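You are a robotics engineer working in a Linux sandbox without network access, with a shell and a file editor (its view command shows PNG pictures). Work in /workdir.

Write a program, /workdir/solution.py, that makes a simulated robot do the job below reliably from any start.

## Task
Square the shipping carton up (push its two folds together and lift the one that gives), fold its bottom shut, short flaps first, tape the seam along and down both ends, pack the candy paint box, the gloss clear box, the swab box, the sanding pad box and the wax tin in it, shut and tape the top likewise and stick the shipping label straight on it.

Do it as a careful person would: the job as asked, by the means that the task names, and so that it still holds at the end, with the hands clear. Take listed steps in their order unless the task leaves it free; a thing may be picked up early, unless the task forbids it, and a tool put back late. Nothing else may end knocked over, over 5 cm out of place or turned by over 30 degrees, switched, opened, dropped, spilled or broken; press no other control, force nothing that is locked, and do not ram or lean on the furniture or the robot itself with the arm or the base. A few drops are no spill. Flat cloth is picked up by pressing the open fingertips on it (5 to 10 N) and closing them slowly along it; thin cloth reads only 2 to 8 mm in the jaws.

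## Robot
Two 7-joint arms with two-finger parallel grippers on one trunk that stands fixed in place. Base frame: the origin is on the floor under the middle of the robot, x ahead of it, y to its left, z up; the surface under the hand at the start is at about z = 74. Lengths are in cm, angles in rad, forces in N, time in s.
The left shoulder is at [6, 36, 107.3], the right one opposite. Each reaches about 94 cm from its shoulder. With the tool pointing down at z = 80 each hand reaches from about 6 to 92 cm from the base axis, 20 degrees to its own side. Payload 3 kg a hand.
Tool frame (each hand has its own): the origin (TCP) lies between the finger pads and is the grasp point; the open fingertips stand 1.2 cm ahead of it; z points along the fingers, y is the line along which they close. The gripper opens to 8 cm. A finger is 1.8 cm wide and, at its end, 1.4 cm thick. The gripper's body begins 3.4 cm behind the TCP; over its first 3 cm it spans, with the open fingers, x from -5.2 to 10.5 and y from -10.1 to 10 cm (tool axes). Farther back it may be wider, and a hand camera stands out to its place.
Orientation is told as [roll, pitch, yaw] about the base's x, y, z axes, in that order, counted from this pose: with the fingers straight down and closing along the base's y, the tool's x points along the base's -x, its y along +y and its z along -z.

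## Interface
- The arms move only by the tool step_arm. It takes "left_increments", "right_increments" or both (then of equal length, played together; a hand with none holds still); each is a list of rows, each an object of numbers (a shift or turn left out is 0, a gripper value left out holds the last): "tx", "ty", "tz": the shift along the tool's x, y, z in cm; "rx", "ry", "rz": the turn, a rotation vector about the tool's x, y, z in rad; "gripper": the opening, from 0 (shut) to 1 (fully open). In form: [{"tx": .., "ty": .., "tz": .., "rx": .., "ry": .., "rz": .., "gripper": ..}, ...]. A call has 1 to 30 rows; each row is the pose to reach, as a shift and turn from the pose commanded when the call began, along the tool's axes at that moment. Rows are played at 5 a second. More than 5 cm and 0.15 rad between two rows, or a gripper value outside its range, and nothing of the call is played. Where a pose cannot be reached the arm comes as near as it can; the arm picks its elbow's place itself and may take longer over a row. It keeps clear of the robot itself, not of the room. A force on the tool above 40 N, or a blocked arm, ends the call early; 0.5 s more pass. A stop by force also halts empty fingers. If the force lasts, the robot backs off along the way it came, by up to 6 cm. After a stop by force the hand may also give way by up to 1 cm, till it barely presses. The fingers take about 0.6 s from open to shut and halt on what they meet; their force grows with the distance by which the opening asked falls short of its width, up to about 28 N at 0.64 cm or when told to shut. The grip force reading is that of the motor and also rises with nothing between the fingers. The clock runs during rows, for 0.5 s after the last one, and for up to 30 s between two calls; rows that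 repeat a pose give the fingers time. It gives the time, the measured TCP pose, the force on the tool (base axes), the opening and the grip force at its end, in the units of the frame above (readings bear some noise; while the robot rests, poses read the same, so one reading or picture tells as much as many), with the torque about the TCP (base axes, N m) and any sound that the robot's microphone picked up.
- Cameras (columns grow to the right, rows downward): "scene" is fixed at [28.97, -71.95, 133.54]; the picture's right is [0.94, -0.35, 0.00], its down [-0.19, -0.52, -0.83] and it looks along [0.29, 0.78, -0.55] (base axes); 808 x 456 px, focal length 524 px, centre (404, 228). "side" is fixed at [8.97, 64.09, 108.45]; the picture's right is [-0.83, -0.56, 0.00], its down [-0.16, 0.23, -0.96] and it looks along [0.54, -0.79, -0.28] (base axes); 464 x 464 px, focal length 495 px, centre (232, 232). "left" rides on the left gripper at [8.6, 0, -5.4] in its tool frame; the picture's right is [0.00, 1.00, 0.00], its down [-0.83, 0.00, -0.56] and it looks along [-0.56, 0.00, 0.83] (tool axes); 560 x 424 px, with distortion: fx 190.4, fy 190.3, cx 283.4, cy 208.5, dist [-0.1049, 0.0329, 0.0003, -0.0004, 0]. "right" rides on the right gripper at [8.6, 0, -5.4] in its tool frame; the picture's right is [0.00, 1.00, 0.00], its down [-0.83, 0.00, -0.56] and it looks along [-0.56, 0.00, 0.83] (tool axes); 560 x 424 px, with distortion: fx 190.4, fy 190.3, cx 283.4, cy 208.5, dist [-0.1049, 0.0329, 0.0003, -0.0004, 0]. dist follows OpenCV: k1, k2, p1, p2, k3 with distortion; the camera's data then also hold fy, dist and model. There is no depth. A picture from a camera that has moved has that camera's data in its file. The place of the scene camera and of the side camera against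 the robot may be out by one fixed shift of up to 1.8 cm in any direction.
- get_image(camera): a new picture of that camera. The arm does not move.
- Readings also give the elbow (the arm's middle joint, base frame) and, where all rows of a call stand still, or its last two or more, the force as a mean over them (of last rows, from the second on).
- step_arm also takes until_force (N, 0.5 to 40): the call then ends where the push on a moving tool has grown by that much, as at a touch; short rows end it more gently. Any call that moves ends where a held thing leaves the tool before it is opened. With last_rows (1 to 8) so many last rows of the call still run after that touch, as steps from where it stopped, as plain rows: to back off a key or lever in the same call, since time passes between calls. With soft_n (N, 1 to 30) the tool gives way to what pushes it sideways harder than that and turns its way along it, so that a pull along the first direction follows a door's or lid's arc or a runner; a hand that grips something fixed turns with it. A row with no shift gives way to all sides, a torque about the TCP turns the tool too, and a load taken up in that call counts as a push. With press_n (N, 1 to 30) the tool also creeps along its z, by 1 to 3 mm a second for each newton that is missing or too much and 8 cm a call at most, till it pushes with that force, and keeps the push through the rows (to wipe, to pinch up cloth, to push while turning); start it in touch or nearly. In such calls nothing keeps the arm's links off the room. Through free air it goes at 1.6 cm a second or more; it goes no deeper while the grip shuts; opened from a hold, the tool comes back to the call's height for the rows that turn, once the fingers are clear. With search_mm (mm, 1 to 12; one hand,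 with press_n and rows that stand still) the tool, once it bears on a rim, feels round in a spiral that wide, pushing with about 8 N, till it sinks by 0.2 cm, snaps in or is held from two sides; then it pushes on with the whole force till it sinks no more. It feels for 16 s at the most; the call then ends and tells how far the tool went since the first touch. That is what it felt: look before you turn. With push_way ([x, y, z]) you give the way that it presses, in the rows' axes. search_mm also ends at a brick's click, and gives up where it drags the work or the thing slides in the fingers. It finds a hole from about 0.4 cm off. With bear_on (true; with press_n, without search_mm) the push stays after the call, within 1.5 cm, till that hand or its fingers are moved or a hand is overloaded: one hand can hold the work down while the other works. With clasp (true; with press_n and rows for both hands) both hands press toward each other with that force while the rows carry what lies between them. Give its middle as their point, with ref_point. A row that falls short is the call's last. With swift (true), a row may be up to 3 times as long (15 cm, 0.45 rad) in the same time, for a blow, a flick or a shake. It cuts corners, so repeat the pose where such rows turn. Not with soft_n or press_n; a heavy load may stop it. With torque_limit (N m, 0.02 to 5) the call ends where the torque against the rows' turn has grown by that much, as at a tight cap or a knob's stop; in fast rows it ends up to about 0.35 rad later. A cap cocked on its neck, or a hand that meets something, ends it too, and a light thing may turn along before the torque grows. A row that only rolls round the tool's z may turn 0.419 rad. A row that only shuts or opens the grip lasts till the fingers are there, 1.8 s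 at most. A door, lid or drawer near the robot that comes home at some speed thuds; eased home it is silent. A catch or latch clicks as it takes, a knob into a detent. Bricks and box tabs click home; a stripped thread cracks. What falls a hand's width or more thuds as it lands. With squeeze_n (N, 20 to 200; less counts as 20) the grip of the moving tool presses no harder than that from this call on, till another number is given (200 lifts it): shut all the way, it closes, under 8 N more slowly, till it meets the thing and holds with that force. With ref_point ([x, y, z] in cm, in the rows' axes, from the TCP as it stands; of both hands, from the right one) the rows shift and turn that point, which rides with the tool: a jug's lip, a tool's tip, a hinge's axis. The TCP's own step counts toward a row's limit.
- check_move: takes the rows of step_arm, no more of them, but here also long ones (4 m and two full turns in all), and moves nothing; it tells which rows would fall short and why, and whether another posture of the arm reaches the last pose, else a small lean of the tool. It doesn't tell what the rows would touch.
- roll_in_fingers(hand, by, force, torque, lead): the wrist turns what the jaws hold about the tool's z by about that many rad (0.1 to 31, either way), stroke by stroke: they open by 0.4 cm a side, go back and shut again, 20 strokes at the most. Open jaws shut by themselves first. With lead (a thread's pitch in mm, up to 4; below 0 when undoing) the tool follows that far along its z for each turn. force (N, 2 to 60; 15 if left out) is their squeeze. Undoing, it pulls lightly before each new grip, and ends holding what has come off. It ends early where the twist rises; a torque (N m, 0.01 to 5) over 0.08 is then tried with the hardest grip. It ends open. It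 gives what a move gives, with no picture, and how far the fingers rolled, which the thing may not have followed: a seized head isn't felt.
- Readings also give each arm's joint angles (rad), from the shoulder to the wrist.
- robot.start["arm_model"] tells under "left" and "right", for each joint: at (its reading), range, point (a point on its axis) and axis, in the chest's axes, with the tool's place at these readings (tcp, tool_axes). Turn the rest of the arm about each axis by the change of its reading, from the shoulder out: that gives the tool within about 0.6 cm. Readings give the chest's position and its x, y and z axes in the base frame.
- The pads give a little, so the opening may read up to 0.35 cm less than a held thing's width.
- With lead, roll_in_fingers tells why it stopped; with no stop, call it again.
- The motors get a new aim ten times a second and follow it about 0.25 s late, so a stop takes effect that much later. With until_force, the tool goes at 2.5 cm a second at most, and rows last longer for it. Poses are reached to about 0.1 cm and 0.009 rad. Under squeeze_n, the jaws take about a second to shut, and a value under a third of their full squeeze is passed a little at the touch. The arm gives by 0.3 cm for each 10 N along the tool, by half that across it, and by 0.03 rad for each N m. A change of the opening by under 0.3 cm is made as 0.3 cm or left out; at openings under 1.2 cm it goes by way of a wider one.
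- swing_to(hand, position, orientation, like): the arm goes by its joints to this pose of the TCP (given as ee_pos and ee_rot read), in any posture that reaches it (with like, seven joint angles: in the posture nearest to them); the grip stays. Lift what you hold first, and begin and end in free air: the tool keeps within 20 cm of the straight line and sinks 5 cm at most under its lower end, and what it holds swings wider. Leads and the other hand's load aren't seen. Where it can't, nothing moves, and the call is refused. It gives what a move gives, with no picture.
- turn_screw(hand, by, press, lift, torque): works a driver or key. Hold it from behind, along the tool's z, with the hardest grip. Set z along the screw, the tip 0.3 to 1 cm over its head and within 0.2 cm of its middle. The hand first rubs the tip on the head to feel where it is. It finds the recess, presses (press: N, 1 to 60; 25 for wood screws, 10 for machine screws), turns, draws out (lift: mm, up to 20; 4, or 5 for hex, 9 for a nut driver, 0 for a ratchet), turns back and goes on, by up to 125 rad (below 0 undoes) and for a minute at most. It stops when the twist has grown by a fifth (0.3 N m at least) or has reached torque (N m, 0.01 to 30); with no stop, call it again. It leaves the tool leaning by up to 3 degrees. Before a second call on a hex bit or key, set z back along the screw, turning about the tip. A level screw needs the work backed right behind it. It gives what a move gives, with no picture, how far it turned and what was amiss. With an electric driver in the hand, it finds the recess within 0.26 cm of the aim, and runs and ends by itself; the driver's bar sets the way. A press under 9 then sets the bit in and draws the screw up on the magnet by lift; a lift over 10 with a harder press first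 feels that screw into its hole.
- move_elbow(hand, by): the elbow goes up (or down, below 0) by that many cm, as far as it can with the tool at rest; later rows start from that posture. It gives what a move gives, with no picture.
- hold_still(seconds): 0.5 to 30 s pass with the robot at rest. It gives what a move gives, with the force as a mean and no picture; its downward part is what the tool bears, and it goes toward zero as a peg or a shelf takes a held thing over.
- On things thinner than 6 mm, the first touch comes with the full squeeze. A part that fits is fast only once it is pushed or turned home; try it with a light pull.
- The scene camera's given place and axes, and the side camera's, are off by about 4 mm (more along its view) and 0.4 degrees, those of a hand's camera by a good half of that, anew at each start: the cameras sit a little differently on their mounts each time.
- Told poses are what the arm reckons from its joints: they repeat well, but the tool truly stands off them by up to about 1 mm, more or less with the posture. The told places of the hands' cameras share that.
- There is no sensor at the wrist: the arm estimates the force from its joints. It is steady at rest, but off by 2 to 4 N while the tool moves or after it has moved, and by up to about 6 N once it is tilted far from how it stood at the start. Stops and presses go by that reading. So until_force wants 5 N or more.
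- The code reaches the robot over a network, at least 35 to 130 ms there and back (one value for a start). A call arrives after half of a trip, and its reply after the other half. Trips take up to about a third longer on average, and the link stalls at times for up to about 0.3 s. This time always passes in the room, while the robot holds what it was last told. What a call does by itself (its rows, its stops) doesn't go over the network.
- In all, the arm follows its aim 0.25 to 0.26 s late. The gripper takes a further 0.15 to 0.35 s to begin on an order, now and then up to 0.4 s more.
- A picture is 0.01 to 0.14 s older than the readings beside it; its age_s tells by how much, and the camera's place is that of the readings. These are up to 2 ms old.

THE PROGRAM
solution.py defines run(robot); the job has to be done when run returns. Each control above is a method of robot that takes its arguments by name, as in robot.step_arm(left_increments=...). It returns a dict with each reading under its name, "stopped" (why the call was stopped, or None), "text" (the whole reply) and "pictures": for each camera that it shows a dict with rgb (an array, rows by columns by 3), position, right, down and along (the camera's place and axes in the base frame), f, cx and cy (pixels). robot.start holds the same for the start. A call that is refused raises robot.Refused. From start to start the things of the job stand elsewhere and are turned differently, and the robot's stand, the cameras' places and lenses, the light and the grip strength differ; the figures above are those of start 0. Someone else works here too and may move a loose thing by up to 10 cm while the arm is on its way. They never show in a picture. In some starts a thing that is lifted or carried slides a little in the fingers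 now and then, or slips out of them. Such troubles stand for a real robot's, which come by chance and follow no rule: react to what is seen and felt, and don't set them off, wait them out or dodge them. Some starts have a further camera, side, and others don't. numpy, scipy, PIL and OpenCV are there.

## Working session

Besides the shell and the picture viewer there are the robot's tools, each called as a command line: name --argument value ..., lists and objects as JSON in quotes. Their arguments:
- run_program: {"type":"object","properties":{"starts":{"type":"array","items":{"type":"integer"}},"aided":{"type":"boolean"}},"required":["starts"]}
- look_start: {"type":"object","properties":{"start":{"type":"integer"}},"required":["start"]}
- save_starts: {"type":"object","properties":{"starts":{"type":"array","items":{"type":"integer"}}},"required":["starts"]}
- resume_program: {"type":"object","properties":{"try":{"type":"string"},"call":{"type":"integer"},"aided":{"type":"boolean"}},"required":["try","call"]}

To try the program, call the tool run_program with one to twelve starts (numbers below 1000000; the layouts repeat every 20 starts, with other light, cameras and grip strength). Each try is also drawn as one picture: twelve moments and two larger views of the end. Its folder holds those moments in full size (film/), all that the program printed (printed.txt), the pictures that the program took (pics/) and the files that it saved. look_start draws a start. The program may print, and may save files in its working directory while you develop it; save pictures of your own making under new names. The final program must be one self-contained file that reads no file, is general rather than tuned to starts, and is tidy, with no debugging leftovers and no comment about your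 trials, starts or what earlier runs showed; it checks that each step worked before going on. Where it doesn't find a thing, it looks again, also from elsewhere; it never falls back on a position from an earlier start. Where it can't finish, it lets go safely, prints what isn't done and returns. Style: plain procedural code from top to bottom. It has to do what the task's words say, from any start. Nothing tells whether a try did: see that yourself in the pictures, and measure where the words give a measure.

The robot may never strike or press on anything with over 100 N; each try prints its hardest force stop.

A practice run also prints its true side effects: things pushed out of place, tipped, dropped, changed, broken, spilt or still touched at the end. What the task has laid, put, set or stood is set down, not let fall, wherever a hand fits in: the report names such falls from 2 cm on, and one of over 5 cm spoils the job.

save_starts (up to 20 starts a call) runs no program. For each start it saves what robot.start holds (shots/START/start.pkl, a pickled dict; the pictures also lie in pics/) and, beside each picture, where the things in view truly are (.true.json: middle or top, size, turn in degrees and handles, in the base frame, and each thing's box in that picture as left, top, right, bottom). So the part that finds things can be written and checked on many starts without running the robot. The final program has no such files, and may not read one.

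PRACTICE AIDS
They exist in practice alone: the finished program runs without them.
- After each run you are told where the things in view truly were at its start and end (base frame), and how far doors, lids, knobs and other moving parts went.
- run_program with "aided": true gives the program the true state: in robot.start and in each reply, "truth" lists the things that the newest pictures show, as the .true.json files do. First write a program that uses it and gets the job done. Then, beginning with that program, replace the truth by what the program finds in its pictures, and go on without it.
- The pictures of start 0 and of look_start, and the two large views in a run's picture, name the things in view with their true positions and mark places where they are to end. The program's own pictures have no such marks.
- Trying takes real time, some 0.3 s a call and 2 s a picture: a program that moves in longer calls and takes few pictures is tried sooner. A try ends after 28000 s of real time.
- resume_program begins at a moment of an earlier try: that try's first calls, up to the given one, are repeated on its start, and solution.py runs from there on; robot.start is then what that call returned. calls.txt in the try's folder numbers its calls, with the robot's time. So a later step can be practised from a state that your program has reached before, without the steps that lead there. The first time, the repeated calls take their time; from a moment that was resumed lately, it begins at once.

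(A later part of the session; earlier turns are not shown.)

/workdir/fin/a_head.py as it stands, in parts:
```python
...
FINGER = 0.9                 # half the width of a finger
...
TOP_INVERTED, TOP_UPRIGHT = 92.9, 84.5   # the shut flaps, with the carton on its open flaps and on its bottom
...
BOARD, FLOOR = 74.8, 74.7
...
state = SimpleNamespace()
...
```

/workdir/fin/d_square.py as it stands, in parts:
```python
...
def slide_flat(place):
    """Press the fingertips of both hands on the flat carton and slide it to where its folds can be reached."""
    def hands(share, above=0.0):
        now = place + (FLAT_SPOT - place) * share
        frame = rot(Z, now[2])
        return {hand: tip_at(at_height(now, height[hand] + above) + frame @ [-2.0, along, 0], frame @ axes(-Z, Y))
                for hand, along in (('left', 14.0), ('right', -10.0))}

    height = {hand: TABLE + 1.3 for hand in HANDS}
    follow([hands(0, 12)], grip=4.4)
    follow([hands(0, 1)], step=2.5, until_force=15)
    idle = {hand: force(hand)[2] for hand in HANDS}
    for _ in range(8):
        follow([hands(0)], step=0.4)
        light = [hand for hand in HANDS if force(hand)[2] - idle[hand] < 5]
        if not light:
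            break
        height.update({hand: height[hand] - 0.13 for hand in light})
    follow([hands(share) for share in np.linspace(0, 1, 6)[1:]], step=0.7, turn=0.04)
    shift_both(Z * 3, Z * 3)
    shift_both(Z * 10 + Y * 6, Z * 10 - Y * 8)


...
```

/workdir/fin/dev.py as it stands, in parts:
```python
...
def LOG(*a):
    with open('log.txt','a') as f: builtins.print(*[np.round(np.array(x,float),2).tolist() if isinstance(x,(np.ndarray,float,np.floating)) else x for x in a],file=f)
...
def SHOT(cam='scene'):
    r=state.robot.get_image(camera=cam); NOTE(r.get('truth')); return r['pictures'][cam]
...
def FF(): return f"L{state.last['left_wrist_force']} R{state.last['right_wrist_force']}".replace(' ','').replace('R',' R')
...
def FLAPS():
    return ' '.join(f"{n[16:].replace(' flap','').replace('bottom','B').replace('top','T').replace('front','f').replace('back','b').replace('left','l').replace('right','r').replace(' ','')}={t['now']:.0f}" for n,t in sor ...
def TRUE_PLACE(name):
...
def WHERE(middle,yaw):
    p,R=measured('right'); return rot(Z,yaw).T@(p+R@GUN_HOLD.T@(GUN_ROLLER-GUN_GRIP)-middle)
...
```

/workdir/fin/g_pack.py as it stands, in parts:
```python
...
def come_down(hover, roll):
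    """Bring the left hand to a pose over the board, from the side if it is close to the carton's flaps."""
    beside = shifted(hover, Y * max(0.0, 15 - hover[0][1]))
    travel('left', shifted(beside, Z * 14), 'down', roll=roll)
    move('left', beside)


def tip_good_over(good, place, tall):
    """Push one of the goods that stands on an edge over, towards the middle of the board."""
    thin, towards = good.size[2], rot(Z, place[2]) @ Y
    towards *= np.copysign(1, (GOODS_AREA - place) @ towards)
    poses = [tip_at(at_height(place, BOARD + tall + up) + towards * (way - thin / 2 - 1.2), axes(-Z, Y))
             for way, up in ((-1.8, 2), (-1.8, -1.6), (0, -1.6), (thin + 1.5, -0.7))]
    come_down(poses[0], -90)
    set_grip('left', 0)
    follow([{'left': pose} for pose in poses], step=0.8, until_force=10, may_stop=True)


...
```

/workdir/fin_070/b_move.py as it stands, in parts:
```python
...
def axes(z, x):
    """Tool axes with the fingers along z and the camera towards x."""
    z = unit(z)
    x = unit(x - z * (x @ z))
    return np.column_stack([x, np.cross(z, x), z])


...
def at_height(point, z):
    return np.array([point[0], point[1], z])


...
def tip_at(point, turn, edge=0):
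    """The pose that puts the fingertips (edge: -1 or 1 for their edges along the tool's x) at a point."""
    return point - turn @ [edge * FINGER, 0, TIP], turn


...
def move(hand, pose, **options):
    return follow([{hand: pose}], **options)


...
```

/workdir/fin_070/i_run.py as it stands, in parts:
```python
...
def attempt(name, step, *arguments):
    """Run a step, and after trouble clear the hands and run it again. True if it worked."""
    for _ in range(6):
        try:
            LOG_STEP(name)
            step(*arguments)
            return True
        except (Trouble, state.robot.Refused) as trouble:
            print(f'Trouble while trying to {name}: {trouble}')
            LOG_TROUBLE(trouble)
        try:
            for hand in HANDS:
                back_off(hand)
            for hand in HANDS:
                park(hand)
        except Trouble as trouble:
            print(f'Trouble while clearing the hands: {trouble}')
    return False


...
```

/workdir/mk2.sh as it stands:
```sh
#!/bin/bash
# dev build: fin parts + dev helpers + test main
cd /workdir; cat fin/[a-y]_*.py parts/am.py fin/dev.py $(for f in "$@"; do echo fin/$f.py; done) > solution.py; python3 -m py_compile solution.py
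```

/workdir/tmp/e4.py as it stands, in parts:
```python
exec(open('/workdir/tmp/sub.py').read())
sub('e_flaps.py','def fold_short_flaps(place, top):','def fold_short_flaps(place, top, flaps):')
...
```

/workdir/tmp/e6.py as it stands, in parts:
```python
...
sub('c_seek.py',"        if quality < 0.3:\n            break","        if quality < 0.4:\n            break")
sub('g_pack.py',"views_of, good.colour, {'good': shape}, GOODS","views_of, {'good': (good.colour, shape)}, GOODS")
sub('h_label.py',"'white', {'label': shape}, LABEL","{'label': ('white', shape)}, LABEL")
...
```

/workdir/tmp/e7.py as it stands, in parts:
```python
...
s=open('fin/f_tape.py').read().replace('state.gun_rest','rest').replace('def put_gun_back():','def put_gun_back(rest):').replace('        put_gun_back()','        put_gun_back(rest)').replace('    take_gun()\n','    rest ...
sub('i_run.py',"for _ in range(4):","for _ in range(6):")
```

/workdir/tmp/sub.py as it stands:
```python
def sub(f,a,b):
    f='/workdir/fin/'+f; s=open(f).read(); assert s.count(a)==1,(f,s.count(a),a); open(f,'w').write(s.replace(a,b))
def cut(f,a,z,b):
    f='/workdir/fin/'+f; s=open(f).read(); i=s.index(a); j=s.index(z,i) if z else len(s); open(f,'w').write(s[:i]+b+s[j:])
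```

run_program --starts '[17]' --aided true

```text
start 17: the program ran to its end; ended at 275 s after 165 calls; force stops 0; side effects: pk pads was dropped, not set down; swab box was let fall 3 cm into its place; sanding pad box was let fall 8 cm into its place; picture: runs/082_start17/film.png
truly, at the start (base frame, cm): shipping carton middle [48.1, -6.5, 74.2], turned -90.0 degrees; candy paint box middle [40.6, 25.0, 76.7], turned 0.0 degrees; shipping carton inside top [43.6, -6.5, 82.8], turned -90.0 degrees; gloss clear box middle [56.6, 25.0, 76.7], turned 0.0 degrees; swab box middle [39.1, 15.0, 75.9], turned 0.0 degrees; sanding pad box middle [50.4, 15.0, 76.3], turned 0.0 degrees; wax tin middle [60.8, 15.0, 76.1], turned -90.0 degrees; shipping label middle [69.0, -28.0, 81.5], turned -90.0 degrees; shipping carton back wall middle [48.1, -23.5, 75.2], turned to 178.0 degrees (shut 90.0, open 0.0); shipping carton back top flap middle [57.5, -23.5, 75.2], turned to 0.0 degrees (shut 90.0, open 0.0); shipping carton right top flap middle [57.1, -27.0, 74.5], turned to -0.0 degrees (shut 90.0, open 0.0); shipping carton right wall middle [48.1, -27.0, 74.5], turned to 2.0 degrees (shut 90.0, open 0.0); shipping carton back bottom flap middle [38.7, -23.5, 75.2], turned to 0.0 degrees (shut 90.0, open 0.0); shipping carton front top flap middle [57.5, -6.5, 74.2], turned to 0.0 degrees (shut 90.0, open 0.0); goods board middle [49.6, 19.5, 74.4], turned -90.0 degrees; shipping carton left top flap middle [57.1, -3.0, 74.9], turned to 0.0 degrees (shut 90.0, open 0.0)
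truly, at the end (base frame, cm): shipping carton middle [48.1, -6.5, 74.2], turned -90.0 degrees; candy paint box middle [38.9, 33.9, 75.9], turned 0.0 degrees; shipping carton inside top [43.6, -6.5, 82.8], turned -90.0 degrees; gloss clear box middle [62.3, 35.9, 75.9], turned -1.0 degrees; swab box middle [43.9, 5.6, 75.8], turned 1.0 degrees; sanding pad box middle [49.1, 15.4, 77.4], turned 0.0 degrees; wax tin middle [60.8, 15.0, 76.1], turned -90.0 degrees; shipping label middle [69.0, -28.0, 81.5], turned -90.0 degrees; red tape gun middle [50.6, -46.0, 76.9], turned 5.0 degrees; goods board middle [49.6, 19.5, 74.4], turned -90.0 degrees; shipping carton left wall middle [48.1, -3.0, 74.9], turned to 2.0 degrees (shut 90.0, open 0.0); shipping carton left top flap middle [57.1, -3.0, 74.9], turned to 0.0 degrees (shut 90.0, open 0.0); shipping carton left bottom flap middle [39.1, -3.0, 74.9], turned to 0.0 degrees (shut 90.0, open 0.0); shipping carton right wall middle [48.1, -27.0, 74.5], turned to 2.0 degrees (shut 90.0, open 0.0); shipping carton right bottom flap middle [39.1, -27.0, 74.5], turned to -0.0 degrees (shut 90.0, open 0.0); shipping carton right top flap middle [57.1, -27.0, 74.5], turned to -0.0 degrees (shut 90.0, open 0.0)
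truly, parts that move: shipping carton back wall turns from 90 (shut) to 0 (open) degrees: 178 at the start, 178 to 178 on the way, 178 at the end; shipping carton back top flap turns from 90 (shut) to 0 (open) degrees: 0 at the start, 0 to 0 on the way, 0 at the end; shipping carton right top flap turns from 90 (shut) to 0 (open) degrees: -0 at the start, -0 to -0 on the way, -0 at the end; shipping carton right wall turns from 90 (shut) to 0 (open) degrees: 2 at the start, 2 to 2 on the way, 2 at the end; shipping carton back bottom flap turns from 90 (shut) to 0 (open) degrees: 0 at the start, 0 to 0 on the way, 0 at the end; shipping carton front top flap turns from 90 (shut) to 0 (open) degrees: 0 at the start, 0 to 0 on the way, 0 at the end; shipping carton left top flap turns from 90 (shut) to 0 (open) degrees: 0 at the start, 0 to 0 on the way, 0 at the end; shipping carton left wall turns from 90 (shut) to 0 (open) degrees: 2 at the start, 2 to 2 on the way, 2 at the end
```

```bash
cd /workdir; sed 's/, /,/g' runs/082_start17/log.txt | sed 's/the force on the tool changed.*/touch/; s/; the commanded.*//' | grep -v " good " | cut -c1-150
```

```text
good dropped candy paint box ([38.9,33.9,75.9],0.0,0) 
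good dropped gloss clear box ([62.3,35.9,75.9],-1.0,0) 
good dropped swab box ([41.3,22.1,77.0],9.0,90) 
 v7 the swab box 4.5 [41.3,22.0,8.6] q .42 .75 .64 err [0.0,-0.1,-0.4]
 v9 the swab box 4.5 [41.2,22.1,8.6] q .32 .60 .41 err [-0.1,0.0,-0.4]
good tidied0 swab box ([41.5,19.4,77.0],0.0,90) 
 v11 the swab box 4.5 [41.6,19.3,0.0] q .36 .75 .36 err [0.1,-0.1,0.0]
 v13 the swab box 4.5 [41.4,19.4,0.5] q .32 .63 .41 err [-0.1,-0.0,0.5]
good tidied1 swab box ([41.5,22.9,75.9],0.0,180) 
good dropped swab box ([43.9,5.6,75.8],1.0,159) 
good dropped sanding pad box ([50.1,20.1,77.4],-20.0,90) 
 v19 ding pad box 5.2 [49.9,20.0,-20.2] q .32 .73 .62 err [-0.2,-0.1,-0.2]
 v21 ding pad box 5.2 [49.9,20.2,-19.6] q .37 .71 .43 err [-0.2,0.1,0.4]
good tidied0 sanding pad box ([49.2,15.9,77.4],0.0,90) 
 v23 ding pad box 5.2 [49.1,15.8,-0.4] q .33 .74 .61 err [-0.1,-0.1,-0.4]
 v25 ding pad box 5.2 [49.1,16.0,1.7] q .39 .73 .51 err [-0.1,0.1,1.7]
good tidied1 sanding pad box ([49.1,19.5,77.4],0.0,90) 
 v27 ding pad box 5.2 [48.9,19.5,0.0] q .34 .73 .71 err [-0.2,-0.0,0.0]
 v29 ding pad box 5.2 [48.9,19.7,1.6] q .40 .73 .51 err [-0.2,0.2,1.6]
good tidied2 sanding pad box ([49.1,15.4,77.4],0.0,90) 
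EXC find:raise Trouble(name + ' was not found') < drop:place=find('the '+good.name,lambda t,h:[look_from( < main:drop(p,(48,15,-20),62,X,86); mend(p);
    274.6 left [48.57,12.48,105.04] [0.25,-0.16,0.25,2.31,0.04,1.0,0.47] w6.01 right [47.97,-44.04,105.98] [-0.03,-0.35,-0.15,2.47,-0.06,1.02,-0.14] w
62,X,86); mend(p); drop(p,(54,5,0),0,X,80)
                                          ~~~~^^^^^^^^^^^^^^^^^^^
  File "solution.py",line 1620,in drop
    place=find('the '+good.name,lambda t,h:[look_from('left',view_pose(t,-X,10,100+h))],{'good':(good.colour,good_shape(good,BOARD))},GOODS_AREA,24,90
          ~~~~^^^^^^^^^^^^^^^^^^^^^^^^^^^^^^^^^^^^^^^^^^^^^^^^^^^^^^^^^^^^^^^^^^^^^^^^^^^^^^^^^^^^^^^^^^^^^^^^^^^^^^^^^^^^^^^^^^^^^^^^^^^^^^^^^^^^^^^^
  File "solution.py",line 550,in find
    raise Trouble(name + ' was not found')
<run_path>.Trouble: the sanding pad box was not found

## end 274.6
```

```bash
cd /workdir; cat > tmp/e1.py <<'E'
exec(open('/workdir/tmp/sub.py').read())
cut('g_pack.py',"    poses = [tip_at(at_height(place, BOARD + tall + up)","    come_down(poses[0]",'''    touch = at_height(place, BOARD + tall) - towards * (thin / 2 + np.abs(towards) @ [1.3, FINGER, 0])
    poses = [tip_at(touch + towards * way + Z * up, axes(-Z, Y))
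             for way, up in ((-1.8, 2), (-1.8, -1.9), (-0.4, -1.9), (0.45 * thin, -0.4), (thin, 0.1), (thin + 1.3, 0))]
''')
sub('g_pack.py',"stands on an edge over, towards the middle of the board.","stands on an edge over, towards the middle of the board and a little upward.")
E
python3 tmp/e1.py; sed -i 's/step=0.8, until_force=10, may_stop=True)\n\n\ndef make/XX/' fin/g_pack.py; ./mk2.sh t2
```

```text
(no output)
```

run_program --starts '[17]' --aided true

```text
start 17: the program ran to its end; ended at 419 s after 250 calls; force stops 0; side effects: pk wax was dropped, not set down; swab box was let fall 2 cm into its place; wax tin was let fall 5 cm into its place; picture: runs/083_start17/film.png
truly, at the start (base frame, cm): shipping carton middle [48.1, -6.5, 74.2], turned -90.0 degrees; candy paint box middle [40.6, 25.0, 76.7], turned 0.0 degrees; shipping carton inside top [43.6, -6.5, 82.8], turned -90.0 degrees; gloss clear box middle [56.6, 25.0, 76.7], turned 0.0 degrees; swab box middle [39.1, 15.0, 75.9], turned 0.0 degrees; sanding pad box middle [50.4, 15.0, 76.3], turned 0.0 degrees; wax tin middle [60.8, 15.0, 76.1], turned -90.0 degrees; shipping label middle [69.0, -28.0, 81.5], turned -90.0 degrees; shipping carton back wall middle [48.1, -23.5, 75.2], turned to 178.0 degrees (shut 90.0, open 0.0); shipping carton back top flap middle [57.5, -23.5, 75.2], turned to 0.0 degrees (shut 90.0, open 0.0); shipping carton right top flap middle [57.1, -27.0, 74.5], turned to -0.0 degrees (shut 90.0, open 0.0); shipping carton right wall middle [48.1, -27.0, 74.5], turned to 2.0 degrees (shut 90.0, open 0.0); shipping carton back bottom flap middle [38.7, -23.5, 75.2], turned to 0.0 degrees (shut 90.0, open 0.0); shipping carton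 front top flap middle [57.5, -6.5, 74.2], turned to 0.0 degrees (shut 90.0, open 0.0); goods board middle [49.6, 19.5, 74.4], turned -90.0 degrees; shipping carton left top flap middle [57.1, -3.0, 74.9], turned to 0.0 degrees (shut 90.0, open 0.0)
truly, at the end (base frame, cm): candy paint box middle [39.0, 33.9, 75.9], turned 0.0 degrees; shipping carton inside top [43.6, -6.5, 82.8], turned -90.0 degrees; gloss clear box middle [62.2, 35.9, 75.9], turned 0.0 degrees; swab box middle [44.0, 5.7, 75.8], turned 0.0 degrees; sanding pad box middle [54.0, 6.0, 76.1], turned -1.0 degrees; wax tin middle [44.4, 15.0, 76.1], turned 8.0 degrees; shipping label middle [69.0, -28.0, 81.5], turned -90.0 degrees; red tape gun middle [50.6, -46.0, 76.9], turned 5.0 degrees; goods board middle [49.6, 19.5, 74.4], turned -90.0 degrees; shipping carton right wall middle [48.1, -27.0, 74.5], turned to 2.0 degrees (shut 90.0, open 0.0); shipping carton right bottom flap middle [39.1, -27.0, 74.5], turned to -0.0 degrees (shut 90.0, open 0.0); shipping carton right top flap middle [57.1, -27.0, 74.5], turned to -0.0 degrees (shut 90.0, open 0.0); shipping carton back wall middle [48.1, -23.5, 75.2], turned to 178.0 degrees (shut 90.0, open 0.0); shipping carton back bottom flap middle [38.7, -23.5, 75.2], turned to 0.0 degrees (shut 90.0, open 0.0); shipping carton back top flap middle [57.5, -23.5, 75.2], turned to 0.0 degrees (shut 90.0, open 0.0); label feeder middle [71.6, -28.0, 77.7], turned -90.0 degrees
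truly, parts that move: shipping carton back wall turns from 90 (shut) to 0 (open) degrees: 178 at the start, 178 to 178 on the way, 178 at the end; shipping carton back top flap turns from 90 (shut) to 0 (open) degrees: 0 at the start, 0 to 0 on the way, 0 at the end; shipping carton right top flap turns from 90 (shut) to 0 (open) degrees: -0 at the start, -0 to -0 on the way, -0 at the end; shipping carton right wall turns from 90 (shut) to 0 (open) degrees: 2 at the start, 2 to 2 on the way, 2 at the end; shipping carton back bottom flap turns from 90 (shut) to 0 (open) degrees: 0 at the start, 0 to 0 on the way, 0 at the end; shipping carton front top flap turns from 90 (shut) to 0 (open) degrees: 0 at the start, 0 to 0 on the way, 0 at the end; shipping carton left top flap turns from 90 (shut) to 0 (open) degrees: 0 at the start, 0 to 0.2 on the way, 0.2 at the end; shipping carton left wall turns from 90 (shut) to 0 (open) degrees: 2 at the start, 2 to 2 on the way, 2 at the end
```

```bash
cd /workdir; sed 's/, /,/g' runs/083_start17/log.txt | sed 's/the force on the tool changed.*/touch/; s/; the commanded.*//' | grep -v " good " | cut -c1-130 | head -50
```

```text
good dropped candy paint box ([39.0,33.9,75.9],0.0,0) 
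good dropped gloss clear box ([62.2,35.9,75.9],0.0,0) 
good dropped swab box ([41.2,22.4,77.0],10.0,90) 
 v7 the swab box 4.5 [41.2,22.3,9.9] q .42 .75 .63 err [0.0,-0.1,-0.1]
 v9 the swab box 4.5 [41.1,22.4,9.4] q .32 .59 .39 err [-0.1,-0.0,-0.6]
good tidied0 swab box ([41.8,19.0,75.9],10.0,0) 
good dropped swab box ([44.0,5.7,75.8],0.0,19) 
good dropped sanding pad box ([50.1,19.8,77.4],-20.0,90) 
 v15 ding pad box 5.2 [49.9,19.7,-20.2] q .32 .73 .62 err [-0.2,-0.1,-0.2]
 v17 ding pad box 5.2 [49.9,19.9,-20.2] q .38 .69 .43 err [-0.2,0.1,-0.2]
good tidied0 sanding pad box ([49.4,16.4,77.4],0.0,90) 
 v19 ding pad box 5.2 [49.3,16.4,0.0] q .30 .73 .63 err [-0.1,-0.0,0.0]
 v21 ding pad box 5.2 [49.2,16.5,1.1] q .41 .75 .51 err [-0.2,0.1,1.1]
good tidied1 sanding pad box ([49.4,21.4,76.3],0.0,180) 
good dropped sanding pad box ([54.0,6.0,76.1],-1.0,166) 
good dropped wax tin ([62.8,16.9,76.1],-91.0,180) 
 v27 the wax tin 2.6 [62.3,16.8,-4.8] q .57 .38 err [-0.5,-0.1,0.0]
 v29 the wax tin 2.6 [62.6,17.1,5.1] q .63 .29 err [-0.2,0.2,0.0]
room [62.61,17.11,-80.0] 0.0 0.7 [50.0,19.5,-20.0]
!! stopped in row 12 (left hand): touch
fetched [62.77,17.2,-80.0] [62.74,17.19,76.37] 5.08
!! stopped in row 14 (left hand): touch
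good tidied0 wax tin ([50.3,19.3,76.1],-32.0,180) 
good dropped wax tin ([52.6,31.5,76.6],-55.0,87) 
 v34 the wax tin 2.6 [52.3,30.9,39.9] q .48 .38 err [-0.3,-0.6,0.0]
 v36 the wax tin 2.6 [52.3,31.4,-51.0] q .38 .31 err [-0.3,-0.2,0.0]
room [52.31,31.35,-80.0] 0.0 0.7 [50.0,19.5,-20.0]
!! stopped in row 13 (left hand): touch
fetched [52.97,31.94,-80.0] [52.9,31.97,76.1] 2.57
!! stopped in row 14 (left hand): touch
good tidied0 wax tin ([51.0,19.3,77.4],-28.0,87) 
 v39 the wax tin 5.2 [50.8,19.3,-19.0] q .36 .58 err [-0.2,0.0,0.0]
 v41 the wax tin 5.2 [50.7,19.6,-16.7] q .38 .44 err [-0.3,0.3,0.0]
good tidied1 wax tin ([50.2,17.3,76.1],63.0,180) 
good dropped wax tin ([45.5,13.5,77.4],41.0,87) 
 v45 the wax tin 5.2 [45.4,13.4,38.6] q .45 .50 err [-0.1,-0.1,0.0]
 v47 the wax tin 5.2 [45.4,13.6,40.9] q .43 .47 err [-0.1,0.1,0.0]
good tidied0 wax tin ([44.4,15.0,76.1],8.0,180) 
## end 418.8
```

```bash
cd /workdir; sed -i 's/    for _ in range(6):\n        try:\n            LOG_STEP/XX/' fin/i_run.py; python3 - <<'E'
exec(open('/workdir/tmp/sub.py').read())
sub('i_run.py',"for _ in range(6):","for _ in range(8):")
E
cat > fin/t2.py <<'E'
_follow=follow; N=[0]
def follow(waypoints,**k):
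    r=_follow(waypoints,**k)
    names=[f.name for f in traceback.extract_stack()]
    if state.tag=='tapetop' and 'run_tape' in names and 'right' in waypoints[0] and N[0]<22:
        w=WHERE(np.array([51,-10,TOP_UPRIGHT]),10)
        if w[1]>6 and ('roll_on' in names or traceback.extract_stack()[-3].line=='move(hand, pose)'):
            N[0]+=1
            try: cv2.imwrite(f's_{N[0]:02d}.png',SHOT('side')['rgb'][:,:,::-1])
            except Exception: pass
            cv2.imwrite(f'c_{N[0]:02d}.png',SHOT('scene')['rgb'][:,:,::-1]); LOG('shot',N[0],np.round(w,1),FF(),state.heard,TRUE_PLACE('carton'),FLAPS())
    return r
E
./mk2.sh t2
```

```text
(no output)
```

run_program --starts '[13,11,19]' --aided true

```text
start 13: the program ran to its end; ended at 1336 s after 660 calls; force stops 0; side effects: none; picture: runs/084_start13/film.png
truly, at the start (base frame, cm): shipping carton middle [48.1, -6.5, 74.2], turned -90.0 degrees; candy paint box middle [40.6, 25.0, 76.7], turned 0.0 degrees; shipping carton inside top [43.6, -6.5, 82.8], turned -90.0 degrees; gloss clear box middle [56.6, 25.0, 76.7], turned 0.0 degrees; swab box middle [39.1, 15.0, 75.9], turned 0.0 degrees; sanding pad box middle [50.4, 15.0, 76.3], turned 0.0 degrees; wax tin middle [60.8, 15.0, 76.1], turned -90.0 degrees; shipping label middle [69.0, -28.0, 81.5], turned -90.0 degrees; shipping carton back wall middle [48.1, -23.5, 75.2], turned to 178.0 degrees (shut 90.0, open 0.0); shipping carton back top flap middle [57.5, -23.5, 75.2], turned to 0.0 degrees (shut 90.0, open 0.0); shipping carton front top flap middle [57.5, -6.5, 74.2], turned to 0.0 degrees (shut 90.0, open 0.0); shipping carton left wall middle [48.1, -3.0, 74.9], turned to 2.0 degrees (shut 90.0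, open 0.0); shipping carton left top flap middle [57.1, -3.0, 74.9], turned to 0.0 degrees (shut 90.0, open 0.0); shipping carton back bottom flap middle [38.7, -23.5, 75.2], turned to 0.0 degrees (shut 90.0, open 0.0); shipping carton front bottom flap middle [38.7, -6.5, 74.2], turned to 0.0 degrees (shut 90.0, open 0.0); shipping carton left bottom flap middle [39.1, -3.0, 74.9], turned to 0.0 degrees (shut 90.0, open 0.0)
truly, at the end (base frame, cm): shipping carton middle [58.8, -5.4, 79.2], turned -91.0 degrees; shipping label middle [46.2, -7.9, 84.5], turned 0.0 degrees; shipping carton right top flap middle [49.9, -13.5, 83.9], turned to 89.9 degrees (shut 90.0, open 0.0); shipping carton left top flap middle [50.4, 2.3, 83.9], turned to 89.9 degrees (shut 90.0, open 0.0); shipping carton back top flap middle [45.8, -5.8, 84.3], turned to 90.1 degrees (shut 90.0, open 0.0); shipping carton front top flap middle [54.5, -5.4, 84.3], turned to 90.2 degrees (shut 90.0, open 0.0); shipping carton right wall middle [49.9, -17.8, 79.2], turned to 87.8 degrees (shut 90.0, open 0.0); shipping carton left wall middle [50.3, 6.6, 79.2], turned to 87.8 degrees (shut 90.0, open 0.0); shipping carton back wall middle [41.5, -5.8, 79.2], turned to 92.2 degrees (shut 90.0, open 0.0); shipping carton back bottom flap middle [45.8, -5.8, 74.2], turned to 90.0 degrees (shut 90.0, open 0.0); goods board middle [49.6, 19.5, 74.4], turned -90.0 degrees; shipping carton front bottom flap middle [54.5, -5.4, 74.2], turned to 90.0 degrees (shut 90.0, open 0.0)
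truly, parts that move: shipping carton back wall turns from 90 (shut) to 0 (open) degrees: 178 at the start, 45 to 178 on the way, 92.2 at the end; shipping carton back top flap turns from 90 (shut) to 0 (open) degrees: 0 at the start, 0 to 90.3 on the way, 90.1 at the end; shipping carton front top flap turns from 90 (shut) to 0 (open) degrees: 0 at the start, 0 to 90.3 on the way, 90.2 at the end; shipping carton left wall turns from 90 (shut) to 0 (open) degrees: 2 at the start, 2 to 135 on the way, 87.8 at the end; shipping carton left top flap turns from 90 (shut) to 0 (open) degrees: 0 at the start, 0 to 147.1 on the way, 89.9 at the end; shipping carton back bottom flap turns from 90 (shut) to 0 (open) degrees: 0 at the start, 0 to 90.3 on the way, 90 at the end; shipping carton front bottom flap turns from 90 (shut) to 0 (open) degrees: 0 at the start, 0 to 90.3 on the way, 90 at the end; shipping carton left bottom flap turns from 90 (shut) to 0 (open) degrees: 0 at the start, 0 to 148.4 on the way, 89.7 at the end
The carton is packed, taped and labelled.

start 11: the program ran to its end; ended at 1306 s after 657 calls; force stops 0; side effects: none; picture: runs/084_start11/film.png
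truly, at the start (base frame, cm): shipping carton middle [45.3, -7.9, 74.2], turned -100.0 degrees; candy paint box middle [39.6, 23.3, 76.7], turned 8.0 degrees; shipping carton inside top [40.9, -7.1, 82.8], turned -100.0 degrees; gloss clear box middle [55.4, 25.5, 76.7], turned 8.0 degrees; swab box middle [39.5, 13.1, 75.9], turned 8.0 degrees; sanding pad box middle [50.7, 14.7, 76.3], turned 8.0 degrees; wax tin middle [61.0, 16.2, 76.1], turned -82.0 degrees; shipping label middle [68.3, -27.9, 81.5], turned -104.0 degrees; shipping carton back top flap middle [51.4, -26.3, 75.2], turned to 0.0 degrees (shut 90.0, open 0.0); shipping carton back wall middle [42.2, -24.6, 75.2], turned to 178.0 degrees (shut 90.0, open 0.0); goods board middle [49.3, 19.1, 74.4], turned -82.0 degrees; shipping carton front top flap middle [54.5, -9.6, 74.2], turned to 0.0 degrees (shut 90.0, open 0.0); shipping carton left top flap middle [54.8, -6.1, 74.9], turned to 0.0 degrees (shut 90.0, open 0.0); shipping carton left wall middle [45.9, -4.5, 74.9], turned to 2.0 degrees (shut 90.0, open 0.0); label feeder middle [70.9, -28.5, 77.7], turned -104.0 degrees; shipping carton back bottom flap middle [33.0, -22.9, 75.2], turned to 0.0 degrees (shut 90.0, open 0.0)
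truly, at the end (base frame, cm): shipping carton middle [58.8, -5.7, 79.2], turned -91.0 degrees; shipping label middle [46.1, -8.1, 84.5], turned 0.0 degrees; shipping carton right top flap middle [50.0, -13.6, 83.9], turned to 90.6 degrees (shut 90.0, open 0.0); shipping carton left top flap middle [50.2, 2.2, 83.9], turned to 90.0 degrees (shut 90.0, open 0.0); shipping carton back top flap middle [45.7, -5.8, 84.3], turned to 90.1 degrees (shut 90.0, open 0.0); shipping carton front top flap middle [54.5, -5.6, 84.3], turned to 90.2 degrees (shut 90.0, open 0.0); shipping carton right wall middle [49.9, -17.9, 79.2], turned to 89.2 degrees (shut 90.0, open 0.0); shipping carton left wall middle [50.2, 6.5, 79.2], turned to 89.2 degrees (shut 90.0, open 0.0); shipping carton back wall middle [41.4, -5.7, 79.2], turned to 90.8 degrees (shut 90.0, open 0.0); goods board middle [49.3, 19.1, 74.4], turned -82.0 degrees
truly, parts that move: shipping carton back top flap turns from 90 (shut) to 0 (open) degrees: 0 at the start, 0 to 90.3 on the way, 90.1 at the end; shipping carton back wall turns from 90 (shut) to 0 (open) degrees: 178 at the start, 45 to 178 on the way, 90.8 at the end; shipping carton front top flap turns from 90 (shut) to 0 (open) degrees: 0 at the start, 0 to 90.3 on the way, 90.2 at the end; shipping carton left top flap turns from 90 (shut) to 0 (open) degrees: 0 at the start, 0 to 147.7 on the way, 90 at the end; shipping carton left wall turns from 90 (shut) to 0 (open) degrees: 2 at the start, 2 to 135 on the way, 89.2 at the end; shipping carton back bottom flap turns from 90 (shut) to 0 (open) degrees: 0 at the start, 0 to 90.3 on the way, 90 at the end; shipping carton left bottom flap turns from 90 (shut) to 0 (open) degrees: 0 at the start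, 0 to 151 on the way, 89.7 at the end; shipping carton front bottom flap turns from 90 (shut) to 0 (open) degrees: 0 at the start, 0 to 90.4 on the way, 90 at the end
The carton is packed, taped and labelled.

start 19: the program ran to its end; ended at 1304 s after 659 calls; force stops 0; side effects: none; picture: runs/084_start19/film.png
truly, at the start (base frame, cm): shipping carton middle [48.1, -6.5, 74.2], turned -90.0 degrees; candy paint box middle [40.6, 25.0, 76.7], turned 0.0 degrees; shipping carton inside top [43.6, -6.5, 82.8], turned -90.0 degrees; gloss clear box middle [56.6, 25.0, 76.7], turned 0.0 degrees; swab box middle [39.1, 15.0, 75.9], turned 0.0 degrees; sanding pad box middle [50.4, 15.0, 76.3], turned 0.0 degrees; wax tin middle [60.8, 15.0, 76.1], turned -90.0 degrees; shipping label middle [69.0, -28.0, 81.5], turned -90.0 degrees; goods board middle [49.6, 19.5, 74.4], turned -90.0 degrees; shipping carton back top flap middle [57.5, -23.5, 75.2], turned to 0.0 degrees (shut 90.0, open 0.0); label feeder middle [71.6, -28.0, 77.7], turned -90.0 degrees; shipping carton right top flap middle [57.1, -27.0, 74.5], turned to -0.0 degrees (shut 90.0, open 0.0); shipping carton back wall middle [48.1, -23.5, 75.2], turned to 178.0 degrees (shut 90.0, open 0.0); shipping carton right wall middle [48.1, -27.0, 74.5], turned to 2.0 degrees (shut 90.0, open 0.0); red tape gun middle [50.6, -46.0, 76.9], turned 5.0 degrees; shipping carton left wall middle [48.1, -3.0, 74.9], turned to 2.0 degrees (shut 90.0, open 0.0)
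truly, at the end (base frame, cm): shipping carton middle [58.9, -5.2, 79.2], turned -90.0 degrees; shipping label middle [45.6, -8.1, 84.5], turned 0.0 degrees; shipping carton right top flap middle [50.2, -13.3, 83.9], turned to 90.2 degrees (shut 90.0, open 0.0); shipping carton left top flap middle [50.2, 2.5, 83.9], turned to 89.9 degrees (shut 90.0, open 0.0); shipping carton back top flap middle [45.9, -5.5, 84.3], turned to 90.1 degrees (shut 90.0, open 0.0); shipping carton front top flap middle [54.6, -5.3, 84.3], turned to 90.2 degrees (shut 90.0, open 0.0); shipping carton right wall middle [50.3, -17.6, 79.2], turned to 89.1 degrees (shut 90.0, open 0.0); shipping carton left wall middle [50.1, 6.8, 79.2], turned to 89.1 degrees (shut 90.0, open 0.0); shipping carton back wall middle [41.5, -5.6, 79.2], turned to 90.9 degrees (shut 90.0, open 0.0); goods board middle [49.6, 19.5, 74.4], turned -90.0 degrees
truly, parts that move: shipping carton back top flap turns from 90 (shut) to 0 (open) degrees: 0 at the start, 0 to 90.3 on the way, 90.1 at the end; shipping carton right top flap turns from 90 (shut) to 0 (open) degrees: -0 at the start, -0.5 to 149.7 on the way, 90.2 at the end; shipping carton back wall turns from 90 (shut) to 0 (open) degrees: 178 at the start, 45 to 178 on the way, 90.9 at the end; shipping carton right wall turns from 90 (shut) to 0 (open) degrees: 2 at the start, 2 to 135 on the way, 89.1 at the end; shipping carton left wall turns from 90 (shut) to 0 (open) degrees: 2 at the start, 2 to 135 on the way, 89.1 at the end; shipping carton back bottom flap turns from 90 (shut) to 0 (open) degrees: 0 at the start, 0 to 90.3 on the way, 90 at the end; shipping carton right bottom flap turns from 90 (shut) to 0 (open) degrees: -0 at the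 start, -0 to 143.6 on the way, 89.7 at the end; shipping carton left bottom flap turns from 90 (shut) to 0 (open) degrees: 0 at the start, 0 to 150.4 on the way, 89.7 at the end
The carton is packed, taped and labelled.
```

```bash
cd /workdir; ./sum.py 3; grep -h "^shot\|SNAP" runs/084_start13/log.txt | sed 's/, /,/g; s/rip,//g' | cut -c1-160 | head -14
```

```text
== 084_start11
[square carton up 0.0] v6 the carton 40 [44.3,-23.7,-0.2] q .26 .32 .44 .30 .24 .29 .29 .26 err [-0.2,1.4,-0.2] [39.3] bB=0 bT=0 lB=0 lT=0 rB=0 rT=-0
[pack gloss clear box 657.0] !! stopped in row 12 (left hand): touch
[stick label on 1149.1] label end [-3.9,-2.4,0.0] yaw -0.1 tilt 0 z [84.5,84.5]
  ## end 1299.2
  > The carton is packed, taped and labelled.
== 084_start13
[square carton up 0.0] v6 the carton 40 [44.7,-23.7,-0.4] q .26 .34 .46 .32 .25 .29 .27 .22 err [-0.2,1.4,-0.4] [39.4] bB=0 bT=0 lB=0 lT=0 rB=0 rT=-0
[stick label on 1173.0] label end [-3.8,-2.2,0.0] yaw -0.3 tilt 0 z [84.5,84.5]
  ## end 1328.0
  > The carton is packed, taped and labelled.
== 084_start19
[square carton up 0.0] v6 the carton 40 [44.9,-23.5,-1.3] q .22 .27 .42 .28 .21 .25 .28 .27 err [0.0,1.7,-1.3] [39.3] bB=0 bT=0 lB=0 lT=0 rB=0
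[fold bottom shut 221.1] hover [0.31,0.5,0.24] 0.32
[tape bottom 352.0] tape shows [0.11,0.13,0.17,0.18,0.18,0.18,0.19,0.47,0.09] [0.23,0.26,0.35,0.47,0.55,0.65,0.7,0.7,0.18]
[fold top shut 847.3] hover [0.16,0.38,0.24] 0.32
[stick label on 1148.1] label end [-4.4,-2.6,0.0] yaw 0.2 tilt 0 z [84.5,84.5]
  ## end 1297.6
  > The carton is packed, taped and labelled.
SNAP heard: snap ['roll_on((14.6,-4.6,-36),(14.6,-4.65,-36),**pressing(-a'] [-0.3,12.7,-4.7] L[-0.5,-0.5,18.3] R[1.1,3.6,-3.4]
shot 1 [-0.2,7.2,0.8] L[-1.4,-0.7,1.8] R[2.1,-1.7,1.6] rip [50.8,-10.3,9.93] bB=90 bT=90 fB=90 fT=90 lT=90 rT=90
shot 2 [-0.4,10.9,0.8] L[-1.4,-1.3,1.5] R[1.9,2.0,-1.9] rip [50.8,-10.25,10.0] bB=90 bT=90 fB=90 fT=90 lT=90 rB=90 rT=90
shot 3 [-0.4,11.2,2.8] L[-1.2,-2.4,1.7] R[0.9,1.7,-4.5]  [50.8,-10.25,10.0] bB=90 bT=90 fB=90 fT=90 lT=90 rB=90 rT=90
shot 4 [-0.5,13.8,1.7] L[-1.0,-3.0,0.8] R[2.6,0.6,-4.0]  [50.8,-10.25,10.0] bB=90 bT=90 fB=90 fT=90 lT=90 rT=90
shot 5 [-0.5,14.1,-0.9] L[-0.4,-1.2,1.3] R[-0.2,1.3,-3.9]  [50.8,-10.25,10.0] bB=90 bT=90 fT=90 lT=90 rB=90 rT=90
SNAP heard: snap,rip ['roll_on((14.4,-0.9,-72),(14.4,-4.6,-72),**pressing(-al'] [-0.5,12.4,-4.8] L[-4.8,1.2,18.0] R[-1.1,8.8,-3.0]
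shot 6 [-0.5,12.4,-4.8] L[-4.8,1.2,18.0] R[-1.1,8.8,-3.0] snap,rip [50.95,-10.4,10.16] bB=90 bT=90 fT=90 lT=90 rB=90 rT=90
shot 7 [-0.5,14.4,-4.5] L[-4.3,0.4,17.7] R[2.9,1.3,-4.0]  [50.95,-10.4,10.16] bB=90 bT=90 fT=90 lT=90 rB=90 rT=90
shot 8 [-0.5,14.3,-4.6] L[-4.7,2.7,18.8] R[0.5,-0.1,-3.7]  [50.95,-10.4,10.16] bB=90 bT=90 fB=90 fT=90 lT=90 rB=90 rT=90
SNAP heard: snap ['roll_on((14.6,-4.6,-36),(14.6,-4.65,-36),**pressing(-a'] [-0.5,13.2,-4.7] L[-4.6,2.1,18.7] R[-0.2,3.9,-3.5]
shot 9 [-0.5,13.2,-4.7] L[-4.6,2.1,18.7] R[-0.2,3.9,-3.5] snap [50.95,-10.4,10.16] bB=90 bT=90 fB=90 fT=90 lT=90 rB=90 rT=90
shot 10 [-0.4,14.9,-4.6] L[-4.4,1.8,18.2] R[0.7,-1.9,-3.9]  [50.95,-10.45,10.0] bB=90 bT=90 fB=90 fT=90 lT=90 rB=90 rT=90
```

```bash
cd /workdir; ls; wc -l fin/*.py; ls runs | tail -10; ls runs/084_start13 | head -50
```

```text
__pycache__
calls.sh
crop.sh
fin
fin_063
fin_070
fin_old
kin.py
last.sh
lg.sh
logs.sh
mk.sh
mk2.sh
mont.py
parts
pics
pk.py
py
runs
shots
show.sh
solution.py
start0
sum.py
tmp
vis.py
   75 fin/a_head.py
  237 fin/b_move.py
  203 fin/c_look.py
   81 fin/c_seek.py
  244 fin/d_square.py
   83 fin/dev.py
   65 fin/e_flaps.py
  325 fin/f_tape.py
  161 fin/g_pack.py
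   99 fin/h_label.py
   43 fin/i_run.py
   23 fin/t1.py
   12 fin/t2.py
   12 fin/tc.py
 1663 total
078_start11
079_start11
079_start18
080_start19
081_start19
082_start17
083_start17
084_start11
084_start13
084_start19
c_01.png
c_02.png
c_03.png
c_04.png
c_05.png
c_06.png
c_07.png
c_08.png
c_09.png
c_10.png
calls.txt
film
film.png
log.txt
pics
printed.txt
s_01.png
s_02.png
s_03.png
s_04.png
s_05.png
s_06.png
s_07.png
s_08.png
s_09.png
s_10.png
solution.py
v001_squarecar_left.pkl
v002_squarecar_right.pkl
v003_squarecar_left.pkl
v004_squarecar_right.pkl
v005_squarecar_left.pkl
v006_squarecar_right.pkl
v007_squarecar_left.pkl
v008_squarecar_right.pkl
v009_standiton_left.pkl
v010_standiton_right.pkl
v011_standiton_left.pkl
v012_standiton_right.pkl
v013_standiton_left.pkl
v014_standiton_right.pkl
v015_foldbotto_left.pkl
v016_foldbotto_right.pkl
v017_foldbotto_left.pkl
v018_foldbotto_right.pkl
v019_foldbotto_left.pkl
v020_foldbotto_right.pkl
v021_foldbotto_left.pkl
v022_foldbotto_right.pkl
v023_foldbotto_left.pkl
```

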